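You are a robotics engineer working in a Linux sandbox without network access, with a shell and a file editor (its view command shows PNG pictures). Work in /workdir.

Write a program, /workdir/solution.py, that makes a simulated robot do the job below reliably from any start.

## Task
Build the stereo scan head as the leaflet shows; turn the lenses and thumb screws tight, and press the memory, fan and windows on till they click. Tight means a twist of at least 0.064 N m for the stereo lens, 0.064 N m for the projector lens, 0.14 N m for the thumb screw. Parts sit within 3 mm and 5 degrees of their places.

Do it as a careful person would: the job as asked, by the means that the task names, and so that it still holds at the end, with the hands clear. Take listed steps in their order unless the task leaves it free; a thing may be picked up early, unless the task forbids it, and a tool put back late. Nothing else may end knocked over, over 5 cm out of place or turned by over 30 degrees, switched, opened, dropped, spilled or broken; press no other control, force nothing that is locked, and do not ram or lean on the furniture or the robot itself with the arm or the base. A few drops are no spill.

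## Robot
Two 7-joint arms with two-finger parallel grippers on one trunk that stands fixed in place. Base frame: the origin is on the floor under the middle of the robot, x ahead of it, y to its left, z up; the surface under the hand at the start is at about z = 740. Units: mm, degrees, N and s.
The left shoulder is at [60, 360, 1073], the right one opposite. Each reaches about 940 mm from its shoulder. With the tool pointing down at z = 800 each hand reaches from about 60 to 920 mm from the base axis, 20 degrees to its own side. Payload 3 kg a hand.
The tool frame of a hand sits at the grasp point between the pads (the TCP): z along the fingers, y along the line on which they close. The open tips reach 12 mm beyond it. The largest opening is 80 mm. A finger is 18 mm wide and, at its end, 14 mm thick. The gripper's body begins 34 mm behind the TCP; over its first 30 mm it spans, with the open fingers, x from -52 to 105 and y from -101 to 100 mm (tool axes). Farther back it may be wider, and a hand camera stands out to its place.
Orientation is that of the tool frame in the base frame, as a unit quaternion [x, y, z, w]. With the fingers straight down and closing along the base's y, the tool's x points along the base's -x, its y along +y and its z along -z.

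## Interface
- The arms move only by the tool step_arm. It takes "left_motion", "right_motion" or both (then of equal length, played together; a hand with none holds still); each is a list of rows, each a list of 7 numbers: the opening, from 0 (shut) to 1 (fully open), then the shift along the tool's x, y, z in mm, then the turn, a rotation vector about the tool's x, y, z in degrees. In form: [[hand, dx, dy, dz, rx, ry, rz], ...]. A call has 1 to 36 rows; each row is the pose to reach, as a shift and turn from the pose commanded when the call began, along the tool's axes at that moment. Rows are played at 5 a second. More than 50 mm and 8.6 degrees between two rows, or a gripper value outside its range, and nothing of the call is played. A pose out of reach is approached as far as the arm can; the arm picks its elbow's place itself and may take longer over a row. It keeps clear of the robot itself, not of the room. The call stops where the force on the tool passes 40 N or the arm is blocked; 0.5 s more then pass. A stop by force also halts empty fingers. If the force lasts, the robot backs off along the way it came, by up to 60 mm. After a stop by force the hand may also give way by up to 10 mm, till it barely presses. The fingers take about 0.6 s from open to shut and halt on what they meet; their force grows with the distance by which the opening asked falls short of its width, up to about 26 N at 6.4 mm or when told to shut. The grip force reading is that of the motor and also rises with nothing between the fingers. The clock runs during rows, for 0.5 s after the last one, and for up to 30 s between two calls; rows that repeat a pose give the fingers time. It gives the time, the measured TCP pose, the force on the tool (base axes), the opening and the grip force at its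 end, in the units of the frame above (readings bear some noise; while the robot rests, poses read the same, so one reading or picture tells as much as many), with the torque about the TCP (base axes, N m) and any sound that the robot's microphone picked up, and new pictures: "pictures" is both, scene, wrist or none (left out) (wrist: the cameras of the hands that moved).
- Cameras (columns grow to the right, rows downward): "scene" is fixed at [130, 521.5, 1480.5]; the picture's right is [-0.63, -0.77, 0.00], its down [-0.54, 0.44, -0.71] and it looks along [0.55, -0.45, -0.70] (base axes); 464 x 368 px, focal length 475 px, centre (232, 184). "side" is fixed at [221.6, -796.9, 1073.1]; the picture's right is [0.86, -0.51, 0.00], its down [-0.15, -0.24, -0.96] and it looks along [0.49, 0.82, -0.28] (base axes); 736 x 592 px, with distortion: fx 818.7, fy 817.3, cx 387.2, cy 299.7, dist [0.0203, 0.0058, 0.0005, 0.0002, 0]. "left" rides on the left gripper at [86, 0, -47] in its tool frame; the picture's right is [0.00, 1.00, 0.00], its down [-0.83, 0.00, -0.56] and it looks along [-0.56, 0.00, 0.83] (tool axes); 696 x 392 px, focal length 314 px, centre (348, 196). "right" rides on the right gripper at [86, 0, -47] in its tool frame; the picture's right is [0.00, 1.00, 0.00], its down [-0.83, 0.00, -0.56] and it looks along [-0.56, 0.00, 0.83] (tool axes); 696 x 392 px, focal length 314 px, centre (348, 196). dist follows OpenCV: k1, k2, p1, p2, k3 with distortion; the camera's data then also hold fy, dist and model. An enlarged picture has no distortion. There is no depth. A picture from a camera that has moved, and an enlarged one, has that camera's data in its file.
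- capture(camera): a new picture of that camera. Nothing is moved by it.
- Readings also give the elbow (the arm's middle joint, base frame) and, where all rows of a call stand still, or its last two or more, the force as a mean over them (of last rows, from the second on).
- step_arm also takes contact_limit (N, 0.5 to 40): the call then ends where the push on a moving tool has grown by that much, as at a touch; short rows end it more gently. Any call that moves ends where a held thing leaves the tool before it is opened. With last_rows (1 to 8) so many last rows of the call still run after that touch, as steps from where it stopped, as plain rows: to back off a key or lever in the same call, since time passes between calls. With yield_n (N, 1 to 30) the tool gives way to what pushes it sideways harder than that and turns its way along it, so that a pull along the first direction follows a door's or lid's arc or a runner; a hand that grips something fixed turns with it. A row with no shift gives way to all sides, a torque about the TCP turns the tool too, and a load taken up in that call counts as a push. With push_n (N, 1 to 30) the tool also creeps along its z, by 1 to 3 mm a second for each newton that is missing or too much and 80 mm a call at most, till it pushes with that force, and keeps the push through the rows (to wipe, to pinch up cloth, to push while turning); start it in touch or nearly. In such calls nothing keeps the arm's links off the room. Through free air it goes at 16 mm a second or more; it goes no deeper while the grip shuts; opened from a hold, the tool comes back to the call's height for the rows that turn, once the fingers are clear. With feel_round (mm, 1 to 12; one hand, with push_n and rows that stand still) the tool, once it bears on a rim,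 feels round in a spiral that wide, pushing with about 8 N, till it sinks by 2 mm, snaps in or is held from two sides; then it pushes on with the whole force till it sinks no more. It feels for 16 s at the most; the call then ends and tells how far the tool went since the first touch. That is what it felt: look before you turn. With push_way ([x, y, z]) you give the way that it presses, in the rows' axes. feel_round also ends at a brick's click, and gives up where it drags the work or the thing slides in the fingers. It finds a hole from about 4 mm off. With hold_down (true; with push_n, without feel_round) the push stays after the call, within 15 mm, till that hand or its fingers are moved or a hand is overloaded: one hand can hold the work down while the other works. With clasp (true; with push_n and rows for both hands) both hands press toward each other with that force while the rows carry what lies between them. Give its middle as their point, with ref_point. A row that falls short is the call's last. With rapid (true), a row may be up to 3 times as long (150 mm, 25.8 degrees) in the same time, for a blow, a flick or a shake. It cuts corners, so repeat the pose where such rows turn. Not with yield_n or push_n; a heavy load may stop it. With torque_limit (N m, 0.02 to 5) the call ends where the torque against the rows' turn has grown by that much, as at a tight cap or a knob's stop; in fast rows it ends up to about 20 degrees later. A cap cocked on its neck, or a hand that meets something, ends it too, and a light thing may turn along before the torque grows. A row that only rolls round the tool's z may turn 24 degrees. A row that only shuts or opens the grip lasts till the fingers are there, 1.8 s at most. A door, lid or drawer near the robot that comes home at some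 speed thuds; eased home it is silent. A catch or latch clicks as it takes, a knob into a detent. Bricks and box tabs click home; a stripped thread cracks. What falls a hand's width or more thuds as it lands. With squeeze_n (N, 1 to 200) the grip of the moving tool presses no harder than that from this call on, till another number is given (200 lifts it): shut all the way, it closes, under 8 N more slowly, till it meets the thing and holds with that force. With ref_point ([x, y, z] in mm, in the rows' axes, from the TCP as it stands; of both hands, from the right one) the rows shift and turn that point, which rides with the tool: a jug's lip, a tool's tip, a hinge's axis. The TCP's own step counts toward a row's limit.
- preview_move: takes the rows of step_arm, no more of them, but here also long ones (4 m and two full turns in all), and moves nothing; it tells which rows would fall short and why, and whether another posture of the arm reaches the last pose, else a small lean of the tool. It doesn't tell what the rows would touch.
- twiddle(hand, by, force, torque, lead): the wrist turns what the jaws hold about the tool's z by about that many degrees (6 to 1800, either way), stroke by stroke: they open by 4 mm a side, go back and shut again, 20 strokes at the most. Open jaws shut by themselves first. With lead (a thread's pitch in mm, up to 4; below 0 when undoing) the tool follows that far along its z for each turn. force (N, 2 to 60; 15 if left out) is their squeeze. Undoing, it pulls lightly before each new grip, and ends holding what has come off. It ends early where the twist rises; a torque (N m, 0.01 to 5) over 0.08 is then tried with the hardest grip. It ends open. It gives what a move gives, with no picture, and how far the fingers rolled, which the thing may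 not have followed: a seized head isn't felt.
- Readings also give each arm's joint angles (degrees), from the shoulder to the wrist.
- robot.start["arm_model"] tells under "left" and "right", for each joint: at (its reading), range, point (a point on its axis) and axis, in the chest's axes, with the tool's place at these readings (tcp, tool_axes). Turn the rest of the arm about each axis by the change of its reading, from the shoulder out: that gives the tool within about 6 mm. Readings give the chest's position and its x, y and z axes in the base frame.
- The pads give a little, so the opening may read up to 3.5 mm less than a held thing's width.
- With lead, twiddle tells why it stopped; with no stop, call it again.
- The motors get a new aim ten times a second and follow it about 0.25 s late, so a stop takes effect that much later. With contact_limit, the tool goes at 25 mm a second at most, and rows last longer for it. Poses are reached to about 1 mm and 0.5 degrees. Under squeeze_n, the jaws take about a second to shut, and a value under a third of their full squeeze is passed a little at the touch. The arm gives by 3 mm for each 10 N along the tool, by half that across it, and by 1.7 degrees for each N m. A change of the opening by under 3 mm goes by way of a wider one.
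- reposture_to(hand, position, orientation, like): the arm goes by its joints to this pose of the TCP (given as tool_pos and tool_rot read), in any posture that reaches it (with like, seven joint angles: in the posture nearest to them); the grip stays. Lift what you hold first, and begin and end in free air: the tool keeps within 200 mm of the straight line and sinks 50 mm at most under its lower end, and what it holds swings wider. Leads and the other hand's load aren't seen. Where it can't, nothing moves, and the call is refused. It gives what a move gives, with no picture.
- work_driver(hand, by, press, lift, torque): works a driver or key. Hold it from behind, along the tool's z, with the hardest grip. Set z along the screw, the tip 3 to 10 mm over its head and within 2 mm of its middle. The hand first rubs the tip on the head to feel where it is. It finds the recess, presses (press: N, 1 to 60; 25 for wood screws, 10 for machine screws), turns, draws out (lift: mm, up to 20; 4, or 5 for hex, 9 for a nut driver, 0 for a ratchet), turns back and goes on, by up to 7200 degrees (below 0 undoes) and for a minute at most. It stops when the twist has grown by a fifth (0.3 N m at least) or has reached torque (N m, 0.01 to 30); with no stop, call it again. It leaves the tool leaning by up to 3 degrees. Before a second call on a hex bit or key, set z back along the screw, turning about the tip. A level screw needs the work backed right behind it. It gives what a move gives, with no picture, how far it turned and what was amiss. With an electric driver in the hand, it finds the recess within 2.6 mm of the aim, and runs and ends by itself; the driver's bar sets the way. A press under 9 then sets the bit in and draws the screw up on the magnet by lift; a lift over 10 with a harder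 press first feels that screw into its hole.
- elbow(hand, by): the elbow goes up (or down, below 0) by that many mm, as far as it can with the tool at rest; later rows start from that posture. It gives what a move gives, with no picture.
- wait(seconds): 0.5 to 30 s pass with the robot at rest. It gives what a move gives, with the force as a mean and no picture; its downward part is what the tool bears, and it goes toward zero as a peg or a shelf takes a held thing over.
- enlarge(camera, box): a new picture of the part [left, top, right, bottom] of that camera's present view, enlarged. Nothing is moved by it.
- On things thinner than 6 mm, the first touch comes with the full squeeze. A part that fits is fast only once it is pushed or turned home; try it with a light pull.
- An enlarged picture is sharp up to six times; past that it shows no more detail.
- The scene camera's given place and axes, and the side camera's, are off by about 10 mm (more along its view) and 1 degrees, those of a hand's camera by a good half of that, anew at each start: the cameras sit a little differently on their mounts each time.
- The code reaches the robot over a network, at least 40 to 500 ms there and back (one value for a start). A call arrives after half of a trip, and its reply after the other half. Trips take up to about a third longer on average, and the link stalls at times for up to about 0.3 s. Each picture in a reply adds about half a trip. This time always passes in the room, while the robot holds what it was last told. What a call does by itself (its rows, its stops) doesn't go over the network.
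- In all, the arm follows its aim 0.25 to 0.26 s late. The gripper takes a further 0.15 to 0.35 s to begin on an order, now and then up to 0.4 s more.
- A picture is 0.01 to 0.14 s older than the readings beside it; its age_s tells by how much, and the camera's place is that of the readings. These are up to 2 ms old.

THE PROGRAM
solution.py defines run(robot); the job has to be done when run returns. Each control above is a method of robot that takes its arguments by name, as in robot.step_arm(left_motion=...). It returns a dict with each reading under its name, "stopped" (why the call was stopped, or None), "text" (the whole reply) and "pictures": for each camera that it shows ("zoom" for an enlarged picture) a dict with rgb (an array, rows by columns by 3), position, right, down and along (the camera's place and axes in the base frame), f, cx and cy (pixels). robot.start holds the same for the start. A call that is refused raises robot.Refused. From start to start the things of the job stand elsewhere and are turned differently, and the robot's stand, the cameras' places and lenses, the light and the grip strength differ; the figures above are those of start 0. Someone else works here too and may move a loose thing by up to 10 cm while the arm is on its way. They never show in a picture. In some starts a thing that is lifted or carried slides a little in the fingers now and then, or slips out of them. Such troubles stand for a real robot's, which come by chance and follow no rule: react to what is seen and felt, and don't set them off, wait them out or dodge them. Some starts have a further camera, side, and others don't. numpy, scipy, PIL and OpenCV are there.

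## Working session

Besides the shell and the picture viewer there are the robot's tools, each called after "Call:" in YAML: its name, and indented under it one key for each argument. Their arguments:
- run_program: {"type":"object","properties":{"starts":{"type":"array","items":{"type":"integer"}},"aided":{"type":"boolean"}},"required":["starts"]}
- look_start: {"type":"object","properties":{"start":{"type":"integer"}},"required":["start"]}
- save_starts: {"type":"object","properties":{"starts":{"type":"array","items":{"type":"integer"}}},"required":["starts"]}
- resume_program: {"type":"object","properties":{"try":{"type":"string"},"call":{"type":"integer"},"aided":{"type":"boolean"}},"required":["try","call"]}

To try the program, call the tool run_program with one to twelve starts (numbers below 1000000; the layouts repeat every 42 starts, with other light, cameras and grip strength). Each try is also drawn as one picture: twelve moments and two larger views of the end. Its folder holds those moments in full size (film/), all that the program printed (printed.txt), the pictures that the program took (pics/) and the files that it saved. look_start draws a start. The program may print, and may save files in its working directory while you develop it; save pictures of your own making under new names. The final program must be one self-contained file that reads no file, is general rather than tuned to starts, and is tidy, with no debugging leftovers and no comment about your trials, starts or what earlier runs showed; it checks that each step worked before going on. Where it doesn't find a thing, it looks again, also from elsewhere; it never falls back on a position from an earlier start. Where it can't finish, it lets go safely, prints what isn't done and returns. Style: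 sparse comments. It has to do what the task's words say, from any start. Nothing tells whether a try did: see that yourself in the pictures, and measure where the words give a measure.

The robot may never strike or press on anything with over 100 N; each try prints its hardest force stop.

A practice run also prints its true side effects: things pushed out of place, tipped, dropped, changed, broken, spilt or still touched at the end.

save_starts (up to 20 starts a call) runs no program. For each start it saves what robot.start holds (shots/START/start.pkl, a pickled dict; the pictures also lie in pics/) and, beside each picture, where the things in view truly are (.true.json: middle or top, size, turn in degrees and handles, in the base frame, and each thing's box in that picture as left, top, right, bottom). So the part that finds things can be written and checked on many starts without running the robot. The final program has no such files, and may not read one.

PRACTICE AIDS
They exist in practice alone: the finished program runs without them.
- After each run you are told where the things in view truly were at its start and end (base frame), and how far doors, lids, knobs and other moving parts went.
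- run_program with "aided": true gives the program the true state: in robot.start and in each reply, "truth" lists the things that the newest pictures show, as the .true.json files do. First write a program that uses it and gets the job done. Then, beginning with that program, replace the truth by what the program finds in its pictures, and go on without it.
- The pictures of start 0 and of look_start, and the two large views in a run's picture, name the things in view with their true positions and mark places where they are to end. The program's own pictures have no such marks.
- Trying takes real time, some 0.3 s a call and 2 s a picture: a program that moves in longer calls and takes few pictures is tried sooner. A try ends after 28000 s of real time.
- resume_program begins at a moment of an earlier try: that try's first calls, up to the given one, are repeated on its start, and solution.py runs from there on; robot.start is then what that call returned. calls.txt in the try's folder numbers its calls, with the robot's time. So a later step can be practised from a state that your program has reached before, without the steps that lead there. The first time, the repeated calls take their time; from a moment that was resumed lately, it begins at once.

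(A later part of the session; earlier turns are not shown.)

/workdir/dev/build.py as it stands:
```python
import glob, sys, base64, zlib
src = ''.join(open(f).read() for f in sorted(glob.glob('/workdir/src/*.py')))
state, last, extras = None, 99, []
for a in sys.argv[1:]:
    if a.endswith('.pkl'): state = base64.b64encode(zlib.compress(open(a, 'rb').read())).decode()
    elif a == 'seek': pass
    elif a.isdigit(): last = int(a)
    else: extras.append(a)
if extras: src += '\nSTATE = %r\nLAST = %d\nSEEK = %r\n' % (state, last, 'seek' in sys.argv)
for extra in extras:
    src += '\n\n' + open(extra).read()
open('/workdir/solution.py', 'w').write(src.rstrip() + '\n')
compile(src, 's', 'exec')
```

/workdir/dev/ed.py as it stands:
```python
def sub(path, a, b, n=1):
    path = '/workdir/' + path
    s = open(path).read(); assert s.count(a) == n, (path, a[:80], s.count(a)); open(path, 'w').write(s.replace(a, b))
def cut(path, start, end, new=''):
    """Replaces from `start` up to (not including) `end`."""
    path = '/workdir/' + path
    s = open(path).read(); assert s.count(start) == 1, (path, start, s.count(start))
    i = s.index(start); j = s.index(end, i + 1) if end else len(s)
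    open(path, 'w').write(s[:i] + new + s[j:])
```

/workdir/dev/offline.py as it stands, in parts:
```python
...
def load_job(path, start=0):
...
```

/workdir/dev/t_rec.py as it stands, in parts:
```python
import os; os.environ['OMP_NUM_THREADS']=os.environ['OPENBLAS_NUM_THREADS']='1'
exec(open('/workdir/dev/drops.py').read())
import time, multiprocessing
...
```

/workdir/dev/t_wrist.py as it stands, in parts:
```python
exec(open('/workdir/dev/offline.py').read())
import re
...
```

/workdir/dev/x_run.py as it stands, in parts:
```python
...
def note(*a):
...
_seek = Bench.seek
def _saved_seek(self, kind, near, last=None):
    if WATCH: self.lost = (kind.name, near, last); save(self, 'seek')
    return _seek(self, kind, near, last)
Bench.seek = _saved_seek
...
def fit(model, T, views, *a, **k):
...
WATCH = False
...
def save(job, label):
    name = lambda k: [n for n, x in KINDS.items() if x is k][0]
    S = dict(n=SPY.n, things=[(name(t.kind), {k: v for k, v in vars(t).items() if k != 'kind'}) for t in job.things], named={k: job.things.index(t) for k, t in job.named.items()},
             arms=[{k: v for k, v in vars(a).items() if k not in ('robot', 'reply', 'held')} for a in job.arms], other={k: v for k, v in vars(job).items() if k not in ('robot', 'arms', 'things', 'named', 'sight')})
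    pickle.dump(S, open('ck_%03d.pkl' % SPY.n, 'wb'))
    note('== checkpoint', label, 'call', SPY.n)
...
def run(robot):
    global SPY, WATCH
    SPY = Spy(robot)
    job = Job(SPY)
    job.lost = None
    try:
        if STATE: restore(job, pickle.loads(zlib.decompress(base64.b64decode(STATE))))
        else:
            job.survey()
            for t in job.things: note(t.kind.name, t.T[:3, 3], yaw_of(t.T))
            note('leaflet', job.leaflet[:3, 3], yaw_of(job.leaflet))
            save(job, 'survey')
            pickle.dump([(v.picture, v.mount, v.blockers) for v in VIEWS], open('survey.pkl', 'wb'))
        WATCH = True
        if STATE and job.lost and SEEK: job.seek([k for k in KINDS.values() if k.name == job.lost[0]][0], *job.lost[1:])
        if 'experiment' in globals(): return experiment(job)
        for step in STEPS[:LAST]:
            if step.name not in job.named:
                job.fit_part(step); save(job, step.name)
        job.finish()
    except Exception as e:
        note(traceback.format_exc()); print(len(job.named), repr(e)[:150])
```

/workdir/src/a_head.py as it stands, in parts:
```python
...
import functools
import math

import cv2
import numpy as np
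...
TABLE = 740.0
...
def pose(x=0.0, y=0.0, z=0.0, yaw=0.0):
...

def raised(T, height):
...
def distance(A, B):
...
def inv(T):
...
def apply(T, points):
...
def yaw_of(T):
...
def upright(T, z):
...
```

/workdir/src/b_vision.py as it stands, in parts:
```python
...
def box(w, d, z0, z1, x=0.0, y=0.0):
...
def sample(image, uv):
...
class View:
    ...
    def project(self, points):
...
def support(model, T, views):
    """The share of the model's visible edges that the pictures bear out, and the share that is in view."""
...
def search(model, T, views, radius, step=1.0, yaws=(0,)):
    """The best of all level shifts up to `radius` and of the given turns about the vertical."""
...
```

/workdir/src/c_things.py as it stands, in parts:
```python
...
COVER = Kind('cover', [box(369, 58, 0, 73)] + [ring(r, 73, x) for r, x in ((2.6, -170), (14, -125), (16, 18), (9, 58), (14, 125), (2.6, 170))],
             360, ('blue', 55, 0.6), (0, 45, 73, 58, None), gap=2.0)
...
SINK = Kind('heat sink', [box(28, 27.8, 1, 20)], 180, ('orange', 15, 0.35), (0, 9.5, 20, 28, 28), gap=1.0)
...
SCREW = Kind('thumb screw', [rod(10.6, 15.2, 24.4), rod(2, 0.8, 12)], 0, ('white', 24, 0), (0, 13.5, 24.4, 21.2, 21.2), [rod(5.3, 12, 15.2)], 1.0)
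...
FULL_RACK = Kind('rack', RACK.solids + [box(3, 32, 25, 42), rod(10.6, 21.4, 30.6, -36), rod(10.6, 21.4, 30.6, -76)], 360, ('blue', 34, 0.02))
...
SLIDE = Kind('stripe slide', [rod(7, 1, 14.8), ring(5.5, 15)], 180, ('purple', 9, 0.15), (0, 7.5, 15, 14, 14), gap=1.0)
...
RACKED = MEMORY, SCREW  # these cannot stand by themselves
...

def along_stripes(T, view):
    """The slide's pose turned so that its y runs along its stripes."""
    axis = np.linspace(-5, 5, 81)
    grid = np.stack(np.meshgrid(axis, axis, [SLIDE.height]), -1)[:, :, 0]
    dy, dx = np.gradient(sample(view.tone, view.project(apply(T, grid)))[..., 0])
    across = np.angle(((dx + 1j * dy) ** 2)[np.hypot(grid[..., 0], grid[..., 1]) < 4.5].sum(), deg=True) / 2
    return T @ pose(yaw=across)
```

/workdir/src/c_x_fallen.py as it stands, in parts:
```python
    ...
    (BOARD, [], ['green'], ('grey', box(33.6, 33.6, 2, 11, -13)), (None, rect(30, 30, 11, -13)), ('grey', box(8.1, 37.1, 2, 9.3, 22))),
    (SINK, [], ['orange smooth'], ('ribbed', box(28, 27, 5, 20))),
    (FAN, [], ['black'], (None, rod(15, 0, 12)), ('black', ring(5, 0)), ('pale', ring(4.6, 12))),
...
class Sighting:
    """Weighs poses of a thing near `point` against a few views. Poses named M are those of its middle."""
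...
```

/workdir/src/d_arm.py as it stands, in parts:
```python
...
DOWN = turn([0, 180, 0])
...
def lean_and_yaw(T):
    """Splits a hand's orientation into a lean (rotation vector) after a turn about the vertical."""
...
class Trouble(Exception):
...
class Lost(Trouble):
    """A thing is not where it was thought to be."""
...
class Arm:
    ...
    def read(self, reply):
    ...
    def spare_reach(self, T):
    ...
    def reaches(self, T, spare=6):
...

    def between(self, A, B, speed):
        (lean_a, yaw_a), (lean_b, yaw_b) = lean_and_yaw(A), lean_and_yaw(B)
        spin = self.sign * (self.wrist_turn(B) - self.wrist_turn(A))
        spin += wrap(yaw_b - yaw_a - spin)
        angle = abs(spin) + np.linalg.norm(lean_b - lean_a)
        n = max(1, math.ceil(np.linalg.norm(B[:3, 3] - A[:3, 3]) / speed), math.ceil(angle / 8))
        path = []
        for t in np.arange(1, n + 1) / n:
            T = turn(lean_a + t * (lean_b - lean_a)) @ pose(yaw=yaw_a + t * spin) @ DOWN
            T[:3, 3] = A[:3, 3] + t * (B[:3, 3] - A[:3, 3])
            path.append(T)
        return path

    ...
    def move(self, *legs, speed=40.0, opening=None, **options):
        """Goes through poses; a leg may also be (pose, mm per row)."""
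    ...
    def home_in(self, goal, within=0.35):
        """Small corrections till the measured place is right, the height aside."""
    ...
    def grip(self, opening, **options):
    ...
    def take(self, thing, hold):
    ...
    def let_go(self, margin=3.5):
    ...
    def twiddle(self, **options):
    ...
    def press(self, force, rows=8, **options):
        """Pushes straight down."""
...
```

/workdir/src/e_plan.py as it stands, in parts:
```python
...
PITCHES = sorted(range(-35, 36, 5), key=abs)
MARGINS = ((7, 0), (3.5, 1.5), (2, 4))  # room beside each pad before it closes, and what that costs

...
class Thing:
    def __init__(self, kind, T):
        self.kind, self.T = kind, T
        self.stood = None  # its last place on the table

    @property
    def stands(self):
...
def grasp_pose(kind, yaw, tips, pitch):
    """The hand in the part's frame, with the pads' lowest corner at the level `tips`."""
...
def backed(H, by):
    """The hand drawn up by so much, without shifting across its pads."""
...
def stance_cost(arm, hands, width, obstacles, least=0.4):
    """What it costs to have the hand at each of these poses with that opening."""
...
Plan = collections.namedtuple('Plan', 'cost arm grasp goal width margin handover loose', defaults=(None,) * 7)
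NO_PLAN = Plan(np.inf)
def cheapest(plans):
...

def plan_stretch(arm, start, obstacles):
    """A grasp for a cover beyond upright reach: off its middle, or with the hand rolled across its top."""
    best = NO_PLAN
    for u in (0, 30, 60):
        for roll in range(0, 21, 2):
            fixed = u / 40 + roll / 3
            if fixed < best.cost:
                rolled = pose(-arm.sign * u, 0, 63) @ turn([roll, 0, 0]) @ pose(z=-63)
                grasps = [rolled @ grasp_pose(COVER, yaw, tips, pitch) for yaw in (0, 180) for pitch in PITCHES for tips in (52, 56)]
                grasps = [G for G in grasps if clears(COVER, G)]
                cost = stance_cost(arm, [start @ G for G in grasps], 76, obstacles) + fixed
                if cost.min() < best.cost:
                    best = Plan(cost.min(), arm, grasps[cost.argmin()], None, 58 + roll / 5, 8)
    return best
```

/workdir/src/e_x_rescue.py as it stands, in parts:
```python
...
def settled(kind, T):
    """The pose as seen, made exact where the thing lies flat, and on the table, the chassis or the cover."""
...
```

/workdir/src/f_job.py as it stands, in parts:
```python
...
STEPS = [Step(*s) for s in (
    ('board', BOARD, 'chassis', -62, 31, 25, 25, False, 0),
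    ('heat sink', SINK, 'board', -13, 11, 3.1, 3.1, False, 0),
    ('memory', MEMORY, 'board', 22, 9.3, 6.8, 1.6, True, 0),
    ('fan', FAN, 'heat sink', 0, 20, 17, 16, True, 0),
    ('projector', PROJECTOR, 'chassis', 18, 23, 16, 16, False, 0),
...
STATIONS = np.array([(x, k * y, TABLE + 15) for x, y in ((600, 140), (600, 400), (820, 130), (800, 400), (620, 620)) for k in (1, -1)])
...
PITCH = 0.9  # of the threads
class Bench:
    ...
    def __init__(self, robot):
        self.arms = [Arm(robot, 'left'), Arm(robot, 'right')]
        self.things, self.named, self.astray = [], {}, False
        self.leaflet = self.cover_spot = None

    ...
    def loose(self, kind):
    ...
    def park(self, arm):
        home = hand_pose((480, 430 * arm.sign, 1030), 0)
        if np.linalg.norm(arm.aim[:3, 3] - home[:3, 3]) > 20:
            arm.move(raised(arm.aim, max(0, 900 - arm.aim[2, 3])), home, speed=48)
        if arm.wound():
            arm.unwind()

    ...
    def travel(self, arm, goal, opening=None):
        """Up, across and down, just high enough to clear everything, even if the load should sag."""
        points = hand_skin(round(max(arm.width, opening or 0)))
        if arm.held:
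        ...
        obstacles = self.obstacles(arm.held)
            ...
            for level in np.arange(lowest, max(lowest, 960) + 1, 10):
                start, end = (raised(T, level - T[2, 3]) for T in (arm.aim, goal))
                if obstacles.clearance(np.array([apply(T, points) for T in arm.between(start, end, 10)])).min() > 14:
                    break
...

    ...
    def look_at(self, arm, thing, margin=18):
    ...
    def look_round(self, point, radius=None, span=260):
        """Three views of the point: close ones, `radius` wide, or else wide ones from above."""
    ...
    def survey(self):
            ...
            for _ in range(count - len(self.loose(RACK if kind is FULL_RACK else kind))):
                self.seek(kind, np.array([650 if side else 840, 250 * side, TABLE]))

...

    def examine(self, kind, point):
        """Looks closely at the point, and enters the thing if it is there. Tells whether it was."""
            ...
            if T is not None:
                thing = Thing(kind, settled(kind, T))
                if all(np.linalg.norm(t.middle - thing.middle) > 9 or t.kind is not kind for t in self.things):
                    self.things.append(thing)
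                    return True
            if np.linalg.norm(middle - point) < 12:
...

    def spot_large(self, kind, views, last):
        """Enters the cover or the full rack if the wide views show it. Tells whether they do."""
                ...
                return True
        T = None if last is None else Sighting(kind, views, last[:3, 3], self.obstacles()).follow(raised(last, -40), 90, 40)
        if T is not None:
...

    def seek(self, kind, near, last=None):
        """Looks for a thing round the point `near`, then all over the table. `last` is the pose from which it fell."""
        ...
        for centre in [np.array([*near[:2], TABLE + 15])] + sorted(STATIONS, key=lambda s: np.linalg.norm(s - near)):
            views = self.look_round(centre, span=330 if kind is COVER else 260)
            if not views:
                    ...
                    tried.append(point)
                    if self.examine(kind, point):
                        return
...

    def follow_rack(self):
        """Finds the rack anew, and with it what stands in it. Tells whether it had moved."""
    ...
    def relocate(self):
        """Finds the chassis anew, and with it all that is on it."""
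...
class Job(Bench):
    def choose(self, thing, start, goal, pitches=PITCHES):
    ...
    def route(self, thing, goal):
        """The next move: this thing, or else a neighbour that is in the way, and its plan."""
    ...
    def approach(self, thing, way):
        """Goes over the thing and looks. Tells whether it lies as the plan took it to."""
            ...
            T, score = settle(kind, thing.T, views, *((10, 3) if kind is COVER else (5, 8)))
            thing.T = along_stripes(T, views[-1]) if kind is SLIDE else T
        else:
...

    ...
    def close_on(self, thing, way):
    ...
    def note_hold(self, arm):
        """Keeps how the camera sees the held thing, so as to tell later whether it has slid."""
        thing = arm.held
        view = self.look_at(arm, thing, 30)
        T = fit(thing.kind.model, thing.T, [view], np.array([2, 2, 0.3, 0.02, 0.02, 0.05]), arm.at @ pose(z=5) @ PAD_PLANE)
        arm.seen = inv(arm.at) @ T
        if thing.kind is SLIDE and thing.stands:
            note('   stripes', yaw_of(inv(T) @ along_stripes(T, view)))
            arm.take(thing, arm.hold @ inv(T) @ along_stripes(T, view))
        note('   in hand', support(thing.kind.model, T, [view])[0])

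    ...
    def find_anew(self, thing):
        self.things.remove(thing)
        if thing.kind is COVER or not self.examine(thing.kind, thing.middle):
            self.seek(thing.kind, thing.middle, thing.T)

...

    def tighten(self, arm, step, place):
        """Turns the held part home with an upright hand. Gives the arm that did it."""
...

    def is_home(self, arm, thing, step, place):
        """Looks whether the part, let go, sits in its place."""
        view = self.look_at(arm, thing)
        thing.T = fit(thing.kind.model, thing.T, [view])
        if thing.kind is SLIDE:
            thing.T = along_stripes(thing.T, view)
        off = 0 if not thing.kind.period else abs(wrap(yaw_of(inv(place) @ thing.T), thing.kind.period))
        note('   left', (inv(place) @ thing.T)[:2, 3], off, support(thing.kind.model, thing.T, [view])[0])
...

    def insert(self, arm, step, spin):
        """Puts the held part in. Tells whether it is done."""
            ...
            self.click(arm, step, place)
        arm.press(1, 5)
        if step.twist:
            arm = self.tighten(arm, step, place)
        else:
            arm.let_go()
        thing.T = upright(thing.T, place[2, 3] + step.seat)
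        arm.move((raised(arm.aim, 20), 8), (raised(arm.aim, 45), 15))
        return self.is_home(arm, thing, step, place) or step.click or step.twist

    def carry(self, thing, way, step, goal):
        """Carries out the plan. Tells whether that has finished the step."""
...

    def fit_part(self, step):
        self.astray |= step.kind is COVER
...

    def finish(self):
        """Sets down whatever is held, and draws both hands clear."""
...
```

```bash
cd /workdir && cat > /tmp/e.py <<'E'
import sys; sys.path.insert(0, '/workdir/dev')
from ed import *
cut('src/c_things.py', 'def along_stripes', None, '''def along_stripes(kind, T, view):
    """The pose of the slide or the heat sink, turned so that its y runs along its stripes or fins."""
    if kind not in (SLIDE, SINK):
        return T
    axis = np.linspace(-0.65, 0.65, 81) * kind.radius
    grid = np.stack(np.meshgrid(axis, axis, [kind.height]), -1)[:, :, 0]
    dy, dx = np.gradient(sample(view.tone, view.project(apply(T, grid)))[..., 0])
    across = np.angle(((dx + 1j * dy) ** 2)[np.hypot(grid[..., 0], grid[..., 1]) < axis[-1]].sum(), deg=True) / 2
    return T @ pose(yaw=across if kind is SLIDE else 90 * round(across / 90))
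''')
sub('src/c_x_fallen.py', "box(28, 27, 5, 20)", "box(27, 28, 5, 20)")
F = 'src/f_job.py'
sub(F, "thing.T = along_stripes(T, views[-1]) if kind is SLIDE else T", "thing.T = along_stripes(kind, T, views[-1])")
sub(F, '''        arm.seen = inv(arm.at) @ T
        if thing.kind is SLIDE and thing.stands:
            note('   stripes', yaw_of(inv(T) @ along_stripes(T, view)))
            arm.take(thing, arm.hold @ inv(T) @ along_stripes(T, view))
''', '''        arm.seen = inv(arm.at) @ T if support(thing.kind.model, T, [view])[1] > 0.15 else None
        if thing.kind is SLIDE and thing.stands:
            note('   stripes', yaw_of(inv(T) @ along_stripes(SLIDE, T, view)))
            arm.take(thing, arm.hold @ inv(T) @ along_stripes(SLIDE, T, view))
''')
sub(F, '''        thing = arm.held
        view, model, T = self.look_at(arm, thing, 30)''', '''        if arm.seen is None:
            return 0.0
        thing = arm.held
        view, model, T = self.look_at(arm, thing, 30)''')
sub(F, '''        thing.T = fit(thing.kind.model, thing.T, [view])
        if thing.kind is SLIDE:
            thing.T = along_stripes(thing.T, view)
''', '''        thing.T = along_stripes(thing.kind, fit(thing.kind.model, thing.T, [view]), view)
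''')
sub(F, "start, end = (raised(T, level - T[2, 3]) for T in (arm.aim, goal))", "start, end = (arm.lifted(T, level) for T in (arm.aim, goal))")
sub(F, "arm.move(raised(arm.aim, max(0, 900 - arm.aim[2, 3])), home, speed=48)", "arm.move(arm.lifted(arm.aim, 900), home, speed=48)")
sub('src/d_arm.py', '''    def between(self''', '''    def lifted(self, T, level):
        """The pose raised to the level, or as near to it as the arm reaches."""
        higher = (raised(T, by) for by in np.arange(level - T[2, 3], 0, -10))
        return next((H for H in higher if self.spare_reach(H) > min(4, self.spare_reach(T))), T)

    def between(self''')
# a thing that is found anew keeps the sense it had
sub(F, "def examine(self, kind, point):", "def examine(self, kind, point, last):")
sub(F, "thing = Thing(kind, settled(kind, T))\n", "thing = Thing(kind, settled(kind, T))\n                if thing.stands and kind.period:\n                    thing.T = thing.T @ pose(yaw=kind.period * round(yaw_of(inv(thing.T) @ last) / kind.period))\n")
sub(F, "def spot_large(self, kind, views, last):", "def spot_large(self, kind, views, last):")
sub(F, "T = None if last is None else Sighting(", "T = None if kind is FULL_RACK else Sighting(")
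cut(F, "    def seek(self", "            views = self.look_round(centre", '''    def seek(self, kind, last):
        """Looks for a thing round its last pose, then all over the table."""
        near, tried = Thing(kind, last).middle, []
        for centre in [np.array([*near[:2], TABLE + 15])] + sorted(STATIONS, key=lambda s: np.linalg.norm(s - near)):
''')
sub(F, "if self.examine(kind, point):", "if self.examine(kind, point, last):")
sub(F, "self.seek(kind, np.array([650 if side else 840, 250 * side, TABLE]))", "self.seek(kind, pose(650 if side else 840, 250 * side, TABLE, -90))")
sub(F, "not self.examine(thing.kind, thing.middle):\n            self.seek(thing.kind, thing.middle, thing.T)", "not self.examine(thing.kind, thing.middle, thing.T):\n            self.seek(thing.kind, thing.T)")
sub(F, "self.seek(thing.kind, thing.middle, thing.T)", "self.seek(thing.kind, thing.T)")
sub('dev/x_run.py', '''def _saved_seek(self, kind, near, last=None):
    if WATCH: self.lost = (kind.name, near, last); save(self, 'seek')
    return _seek(self, kind, near, last)''', '''def _saved_seek(self, kind, last):
    if WATCH: self.lost = (kind.name, last); save(self, 'seek')
    return _seek(self, kind, last)''')
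sub('dev/x_run.py', "[0], *job.lost[1:])", "[0], job.lost[-1])")
# tightening
sub('src/e_plan.py', '''def plan_stretch(''', '''def plan_strokes(arm, kind, T, tips, obstacles):
    """An upright grasp from which the open fingers can turn by a whole stroke without touching anything."""
    grasps = [grasp_pose(kind, yaw, tips, 0) for yaw in range(0, 360, 15)]
    cost = stance_cost(arm, [T @ G for G in grasps], kind.grip[3] + 16, obstacles)
    cost = np.max([np.roll(cost, k) for k in range(STROKE // 15 + 1)], axis=0)
    return cheapest([NO_PLAN, Plan(cost.min(), arm, grasps[cost.argmin()], T, kind.grip[3], 7)])


def plan_stretch(''')
sub('src/e_plan.py', "MARGINS = (", "STROKE = 120  # degrees that the wrist turns a thread at a time\nMARGINS = (")
sub('src/e_plan.py', "        self.stood = None  # its last place on the table\n", "        self.stood = None  # its last place on the table\n        self.turned = 0.0  # how far it has been screwed in\n")
cut(F, "    def tighten(self", "    def is_home", '''    def tighten(self, thing, step, goal):
        """Turns the part, which stands in its thread, till it is tight. Tells whether it is."""
        depth, obstacles = step.rest - step.seat, self.obstacles(thing)
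        tips = thing.kind.grip[1] - 0.75 * depth + goal[2, 3] - thing.T[2, 3]
        way = cheapest(plan_strokes(arm, thing.kind, thing.T, tips, obstacles) for arm in self.arms)
        if not way.arm:
            raise Trouble(f'the {step.name} is out of reach')
        note('   strokes', way.arm.side, way.cost, yaw_of(way.grasp @ DOWN))
        if not self.approach(thing, way):
            return False
        arm, start, full = way.arm, thing.T @ way.grasp, depth / PITCH * 360
        self.close_on(thing, way)
        for _ in range(round(2 * full / STROKE)):
            arm.twiddle(by=STROKE, force=15, torque=1.6 * step.twist, lead=PITCH)
            thing.turned += arm.reply['fingers rolled']
            thing.T = upright(thing.T, goal[2, 3] - depth * min(1, thing.turned / full))
            why = arm.reply['stopped']
            if why:
                arm.move((raised(arm.aim, 20), 8), (raised(arm.aim, 45), 15), opening=way.width + 14)
                felt = re.search(r'at about ([\\d.]+) N', why)
                tight = 'torque asked for' in why or felt and float(felt[1]) > 1.2 * step.twist
                self.astray = not (tight and self.is_home(arm, thing, step, goal))
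                return tight and thing.turned > 0.7 * full
            arm.move(start)
            arm.home_in(start, 0.9)
        raise Lost(f'the {step.name} turns without getting tight')

''')
cut(F, "        arm.press(1, 5)\n        if step.twist", "    def carry", '''        arm.press(1, 5)
        arm.let_go()
        thing.T = upright(thing.T, place[2, 3] + (step.rest if step.twist else step.seat))
        arm.move((raised(arm.aim, 20), 8), (raised(arm.aim, 45), 15))
        return not step.twist and (self.is_home(arm, thing, step, place) or step.click)

''')
cut(F, "    def fit_part", "    def finish", '''    def advance(self, thing, step, goal):
        """Makes the next move for the step. Tells whether that has finished it."""
        self.target = thing
        if step.twist and thing.stands and distance(thing.T, goal) < 5:
            return self.tighten(thing, step, goal)
        self.target, way = self.route(thing, goal)
        note(step.name, '/', self.target.kind.name, 'handover' if way.handover else 'final' if distance(way.goal, goal) < 1 else 'relay', way.arm.side, way.cost, way.grasp[:3, 3], lean_and_yaw(self.target.T @ way.grasp), way.margin, way.width, way.loose)
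        return self.approach(self.target, way) and self.carry(self.target, way, step, goal)

    def recover(self, thing, reason):
        """Draws the hands back and finds the thing that has got away."""
        for arm in self.arms:
            if arm.at[2, 3] < 1000:
                arm.let_go(4)
                arm.move((backed(arm.aim, 40), 10))
        if not (isinstance(reason, Missing) and thing.kind in RACKED and self.follow_rack()):
            self.things.remove(thing)
            self.seek(thing.kind, thing.T)

    def fit_part(self, step):
        def rank(thing):
            far = thing.stands * distance(thing.T, goal)
            return self.choose(thing, thing.T, goal).cost if thing.kind is SCREW and far > 5 else far

        self.astray |= step.kind is COVER
        for attempt in range(16):
            if self.astray:
                self.relocate()
            goal = self.named[step.base].T @ pose(step.u, 0, step.rest)
            thing = min(self.loose(step.kind), key=rank)
            try:
                if self.advance(thing, step, goal):
                    self.named[step.name] = thing
                    return
            except Lost as reason:
                note('LOST', reason)
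                self.recover(self.target, reason)
        raise Trouble(f'the {step.name} does not get into its place')

''')
sub(F, "self.leaflet = self.cover_spot = None", "self.leaflet = self.cover_spot = self.target = None")
sub('src/a_head.py', "import math\n", "import math\nimport re\n")
sub('dev/x_run.py', "'named', 'sight')", "'named', 'sight', 'target')")
E
python3 /tmp/e.py; grep -h "turns too hard" runs/029*/log.txt | sed 's/.*stopped/stopped/' | head -3; grep -h "the force on the tool passed" runs/029_start10/log.txt | cut -c100-500
```

```text
stopped: it turns too hard, or the strokes slip, at about 0.22 N m
stopped: it turns too hard, or the strokes slip, at about 0.21 N m
40,15 p=[668.2 -97.  818.3] F=[-0.4  0.2  0.3] w=45.2 stops so far: 1, the hardest at 40 N | stopped: the force on the tool passed its limit at 40 N (the readings are from after the stop); the commanded pose is now the measured one | fingers rolled: 0.0 | strokes: 0
```

```bash
cd /workdir && cat > /tmp/e.py <<'E'
import sys; sys.path.insert(0, '/workdir/dev')
from ed import *
F = 'src/f_job.py'
sub('src/e_plan.py', "        self.turned = 0.0  # how far it has been screwed in\n", "")
cut(F, "        arm, start, full = way.arm", "    def is_home", '''        arm, start, seat = way.arm, thing.T @ way.grasp, goal[2, 3] - depth
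        self.close_on(thing, way)
        for _ in range(round(2 * depth / PITCH * 360 / STROKE)):
            arm.twiddle(by=STROKE, force=15, torque=1.6 * step.twist, lead=PITCH)
            thing.T = upright(thing.T, max(seat, thing.T[2, 3] - PITCH * arm.reply['fingers rolled'] / 360))
            if arm.reply['stopped']:
                break
            arm.move(start)
            arm.home_in(start, 0.9)
        why = arm.reply['stopped'] or ''
        felt = re.search(r'at about ([\\d.]+) N', why)
        tight = 'torque asked for' in why or felt and float(felt[1]) > 1.2 * step.twist
        arm.move((raised(arm.aim, 20), 8), (raised(arm.aim, 45), 15), opening=way.width + 14)
        if not tight or thing.T[2, 3] > seat + 0.3 * depth + 0.4:
            self.astray = True
            raise Lost(f'the {step.name} has not run home')
        self.astray = not self.is_home(arm, thing, step, goal)
        return True

''')
E
python3 /tmp/e.py; cat > /tmp/t1.py <<'E'
exec(open('/workdir/dev/offline.py').read())
import time
for s in range(10, 19):
    files = sorted(glob.glob('runs/029_start%d/ck_*.pkl' % s))
    job = load_job(files[-1], s)
    for step in STEPS:
        if step.twist and step.name in job.named:
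            th = job.named[step.name]
            later = [job.named[x.name] for x in STEPS[STEPS.index(step):] if x.name in job.named]
            goal = job.named[step.base].T @ pose(step.u, 0, step.rest)
            ob = job.obstacles(*later)
            ws = [plan_strokes(a, th.kind, goal, th.kind.grip[1] - 0.75 * (step.rest - step.seat), ob) for a in job.arms]
            print(s, step.name, [(round(w.cost, 2), round(yaw_of(w.grasp @ DOWN))) if w.arm else None for w in ws])
E
python3 /tmp/t1.py
```

```text
10 projector lens [(np.float64(0.47), 75), (np.float64(0.45), -135)]
10 left lens [(np.float64(1.65), 60), (np.float64(2.03), -120)]
10 right lens [(np.float64(2.12), 60), (np.float64(2.23), -120)]
10 left screw [(np.float64(2.86), 90), None]
10 right screw [(np.float64(3.04), 60), (np.float64(2.86), -150)]
11 projector lens [(np.float64(0.48), 75), (np.float64(0.46), -120)]
11 left lens [(np.float64(1.39), 60), (np.float64(1.59), -120)]
11 right lens [(np.float64(1.32), 60), (np.float64(1.36), -120)]
11 left screw [(np.float64(2.87), 90), None]
11 right screw [None, (np.float64(2.83), -135)]
12 projector lens [(np.float64(0.48), 60), (np.float64(0.45), -150)]
12 left lens [(np.float64(1.5), 60), (np.float64(1.39), -120)]
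12 right lens [None, (np.float64(1.54), -120)]
12 left screw [(np.float64(2.87), 75), (np.float64(2.9), -135)]
12 right screw [None, (np.float64(2.86), -165)]
13 projector lens [(np.float64(0.46), 75), (np.float64(0.47), -135)]
13 left lens [(np.float64(1.23), 60), (np.float64(1.3), -120)]
13 right lens [(np.float64(1.34), 60), (np.float64(1.24), -120)]
13 left screw [(np.float64(2.85), 90), None]
13 right screw [(np.float64(2.99), 60), (np.float64(2.87), -135)]
14 projector lens [(np.float64(0.52), 75), (np.float64(0.46), -135)]
14 left lens [(np.float64(1.44), 60), (np.float64(1.64), -120)]
14 right lens [None, (np.float64(1.29), -120)]
14 left screw [(np.float64(2.88), 75), None]
14 right screw [None, (np.float64(2.84), -150)]
15 projector lens [(np.float64(0.52), 60), (np.float64(0.47), -135)]
15 left lens [(np.float64(1.45), 60), (np.float64(1.66), -120)]
15 right lens [None, (np.float64(1.33), -120)]
16 projector lens [(np.float64(0.48), 75), (np.float64(0.46), -135)]
16 left lens [(np.float64(1.75), 60), (np.float64(1.87), -120)]
16 right lens [None, (np.float64(1.17), -120)]
16 left screw [(np.float64(2.85), 90), None]
16 right screw [None, (np.float64(2.87), -150)]
17 projector lens [(np.float64(0.47), 60), (np.float64(0.46), -135)]
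17 left lens [(np.float64(1.32), 60), (np.float64(1.43), -120)]
17 right lens [(np.float64(1.46), 60), (np.float64(1.38), -120)]
17 left screw [(np.float64(2.84), 75), (np.float64(3.0), -120)]
17 right screw [None, (np.float64(2.84), -150)]
18 projector lens [(np.float64(0.48), 90), (np.float64(0.45), -120)]
18 left lens [(np.float64(1.31), 60), (np.float64(1.31), -120)]
18 right lens [(np.float64(1.24), 60), (np.float64(1.34), -120)]
18 left screw [(np.float64(2.87), 105), None]
18 right screw [(np.float64(2.9), 75), (np.float64(2.87), -135)]
```

```bash
cd /workdir && python3 dev/build.py dev/x_run.py
```

```text
(no output)
```

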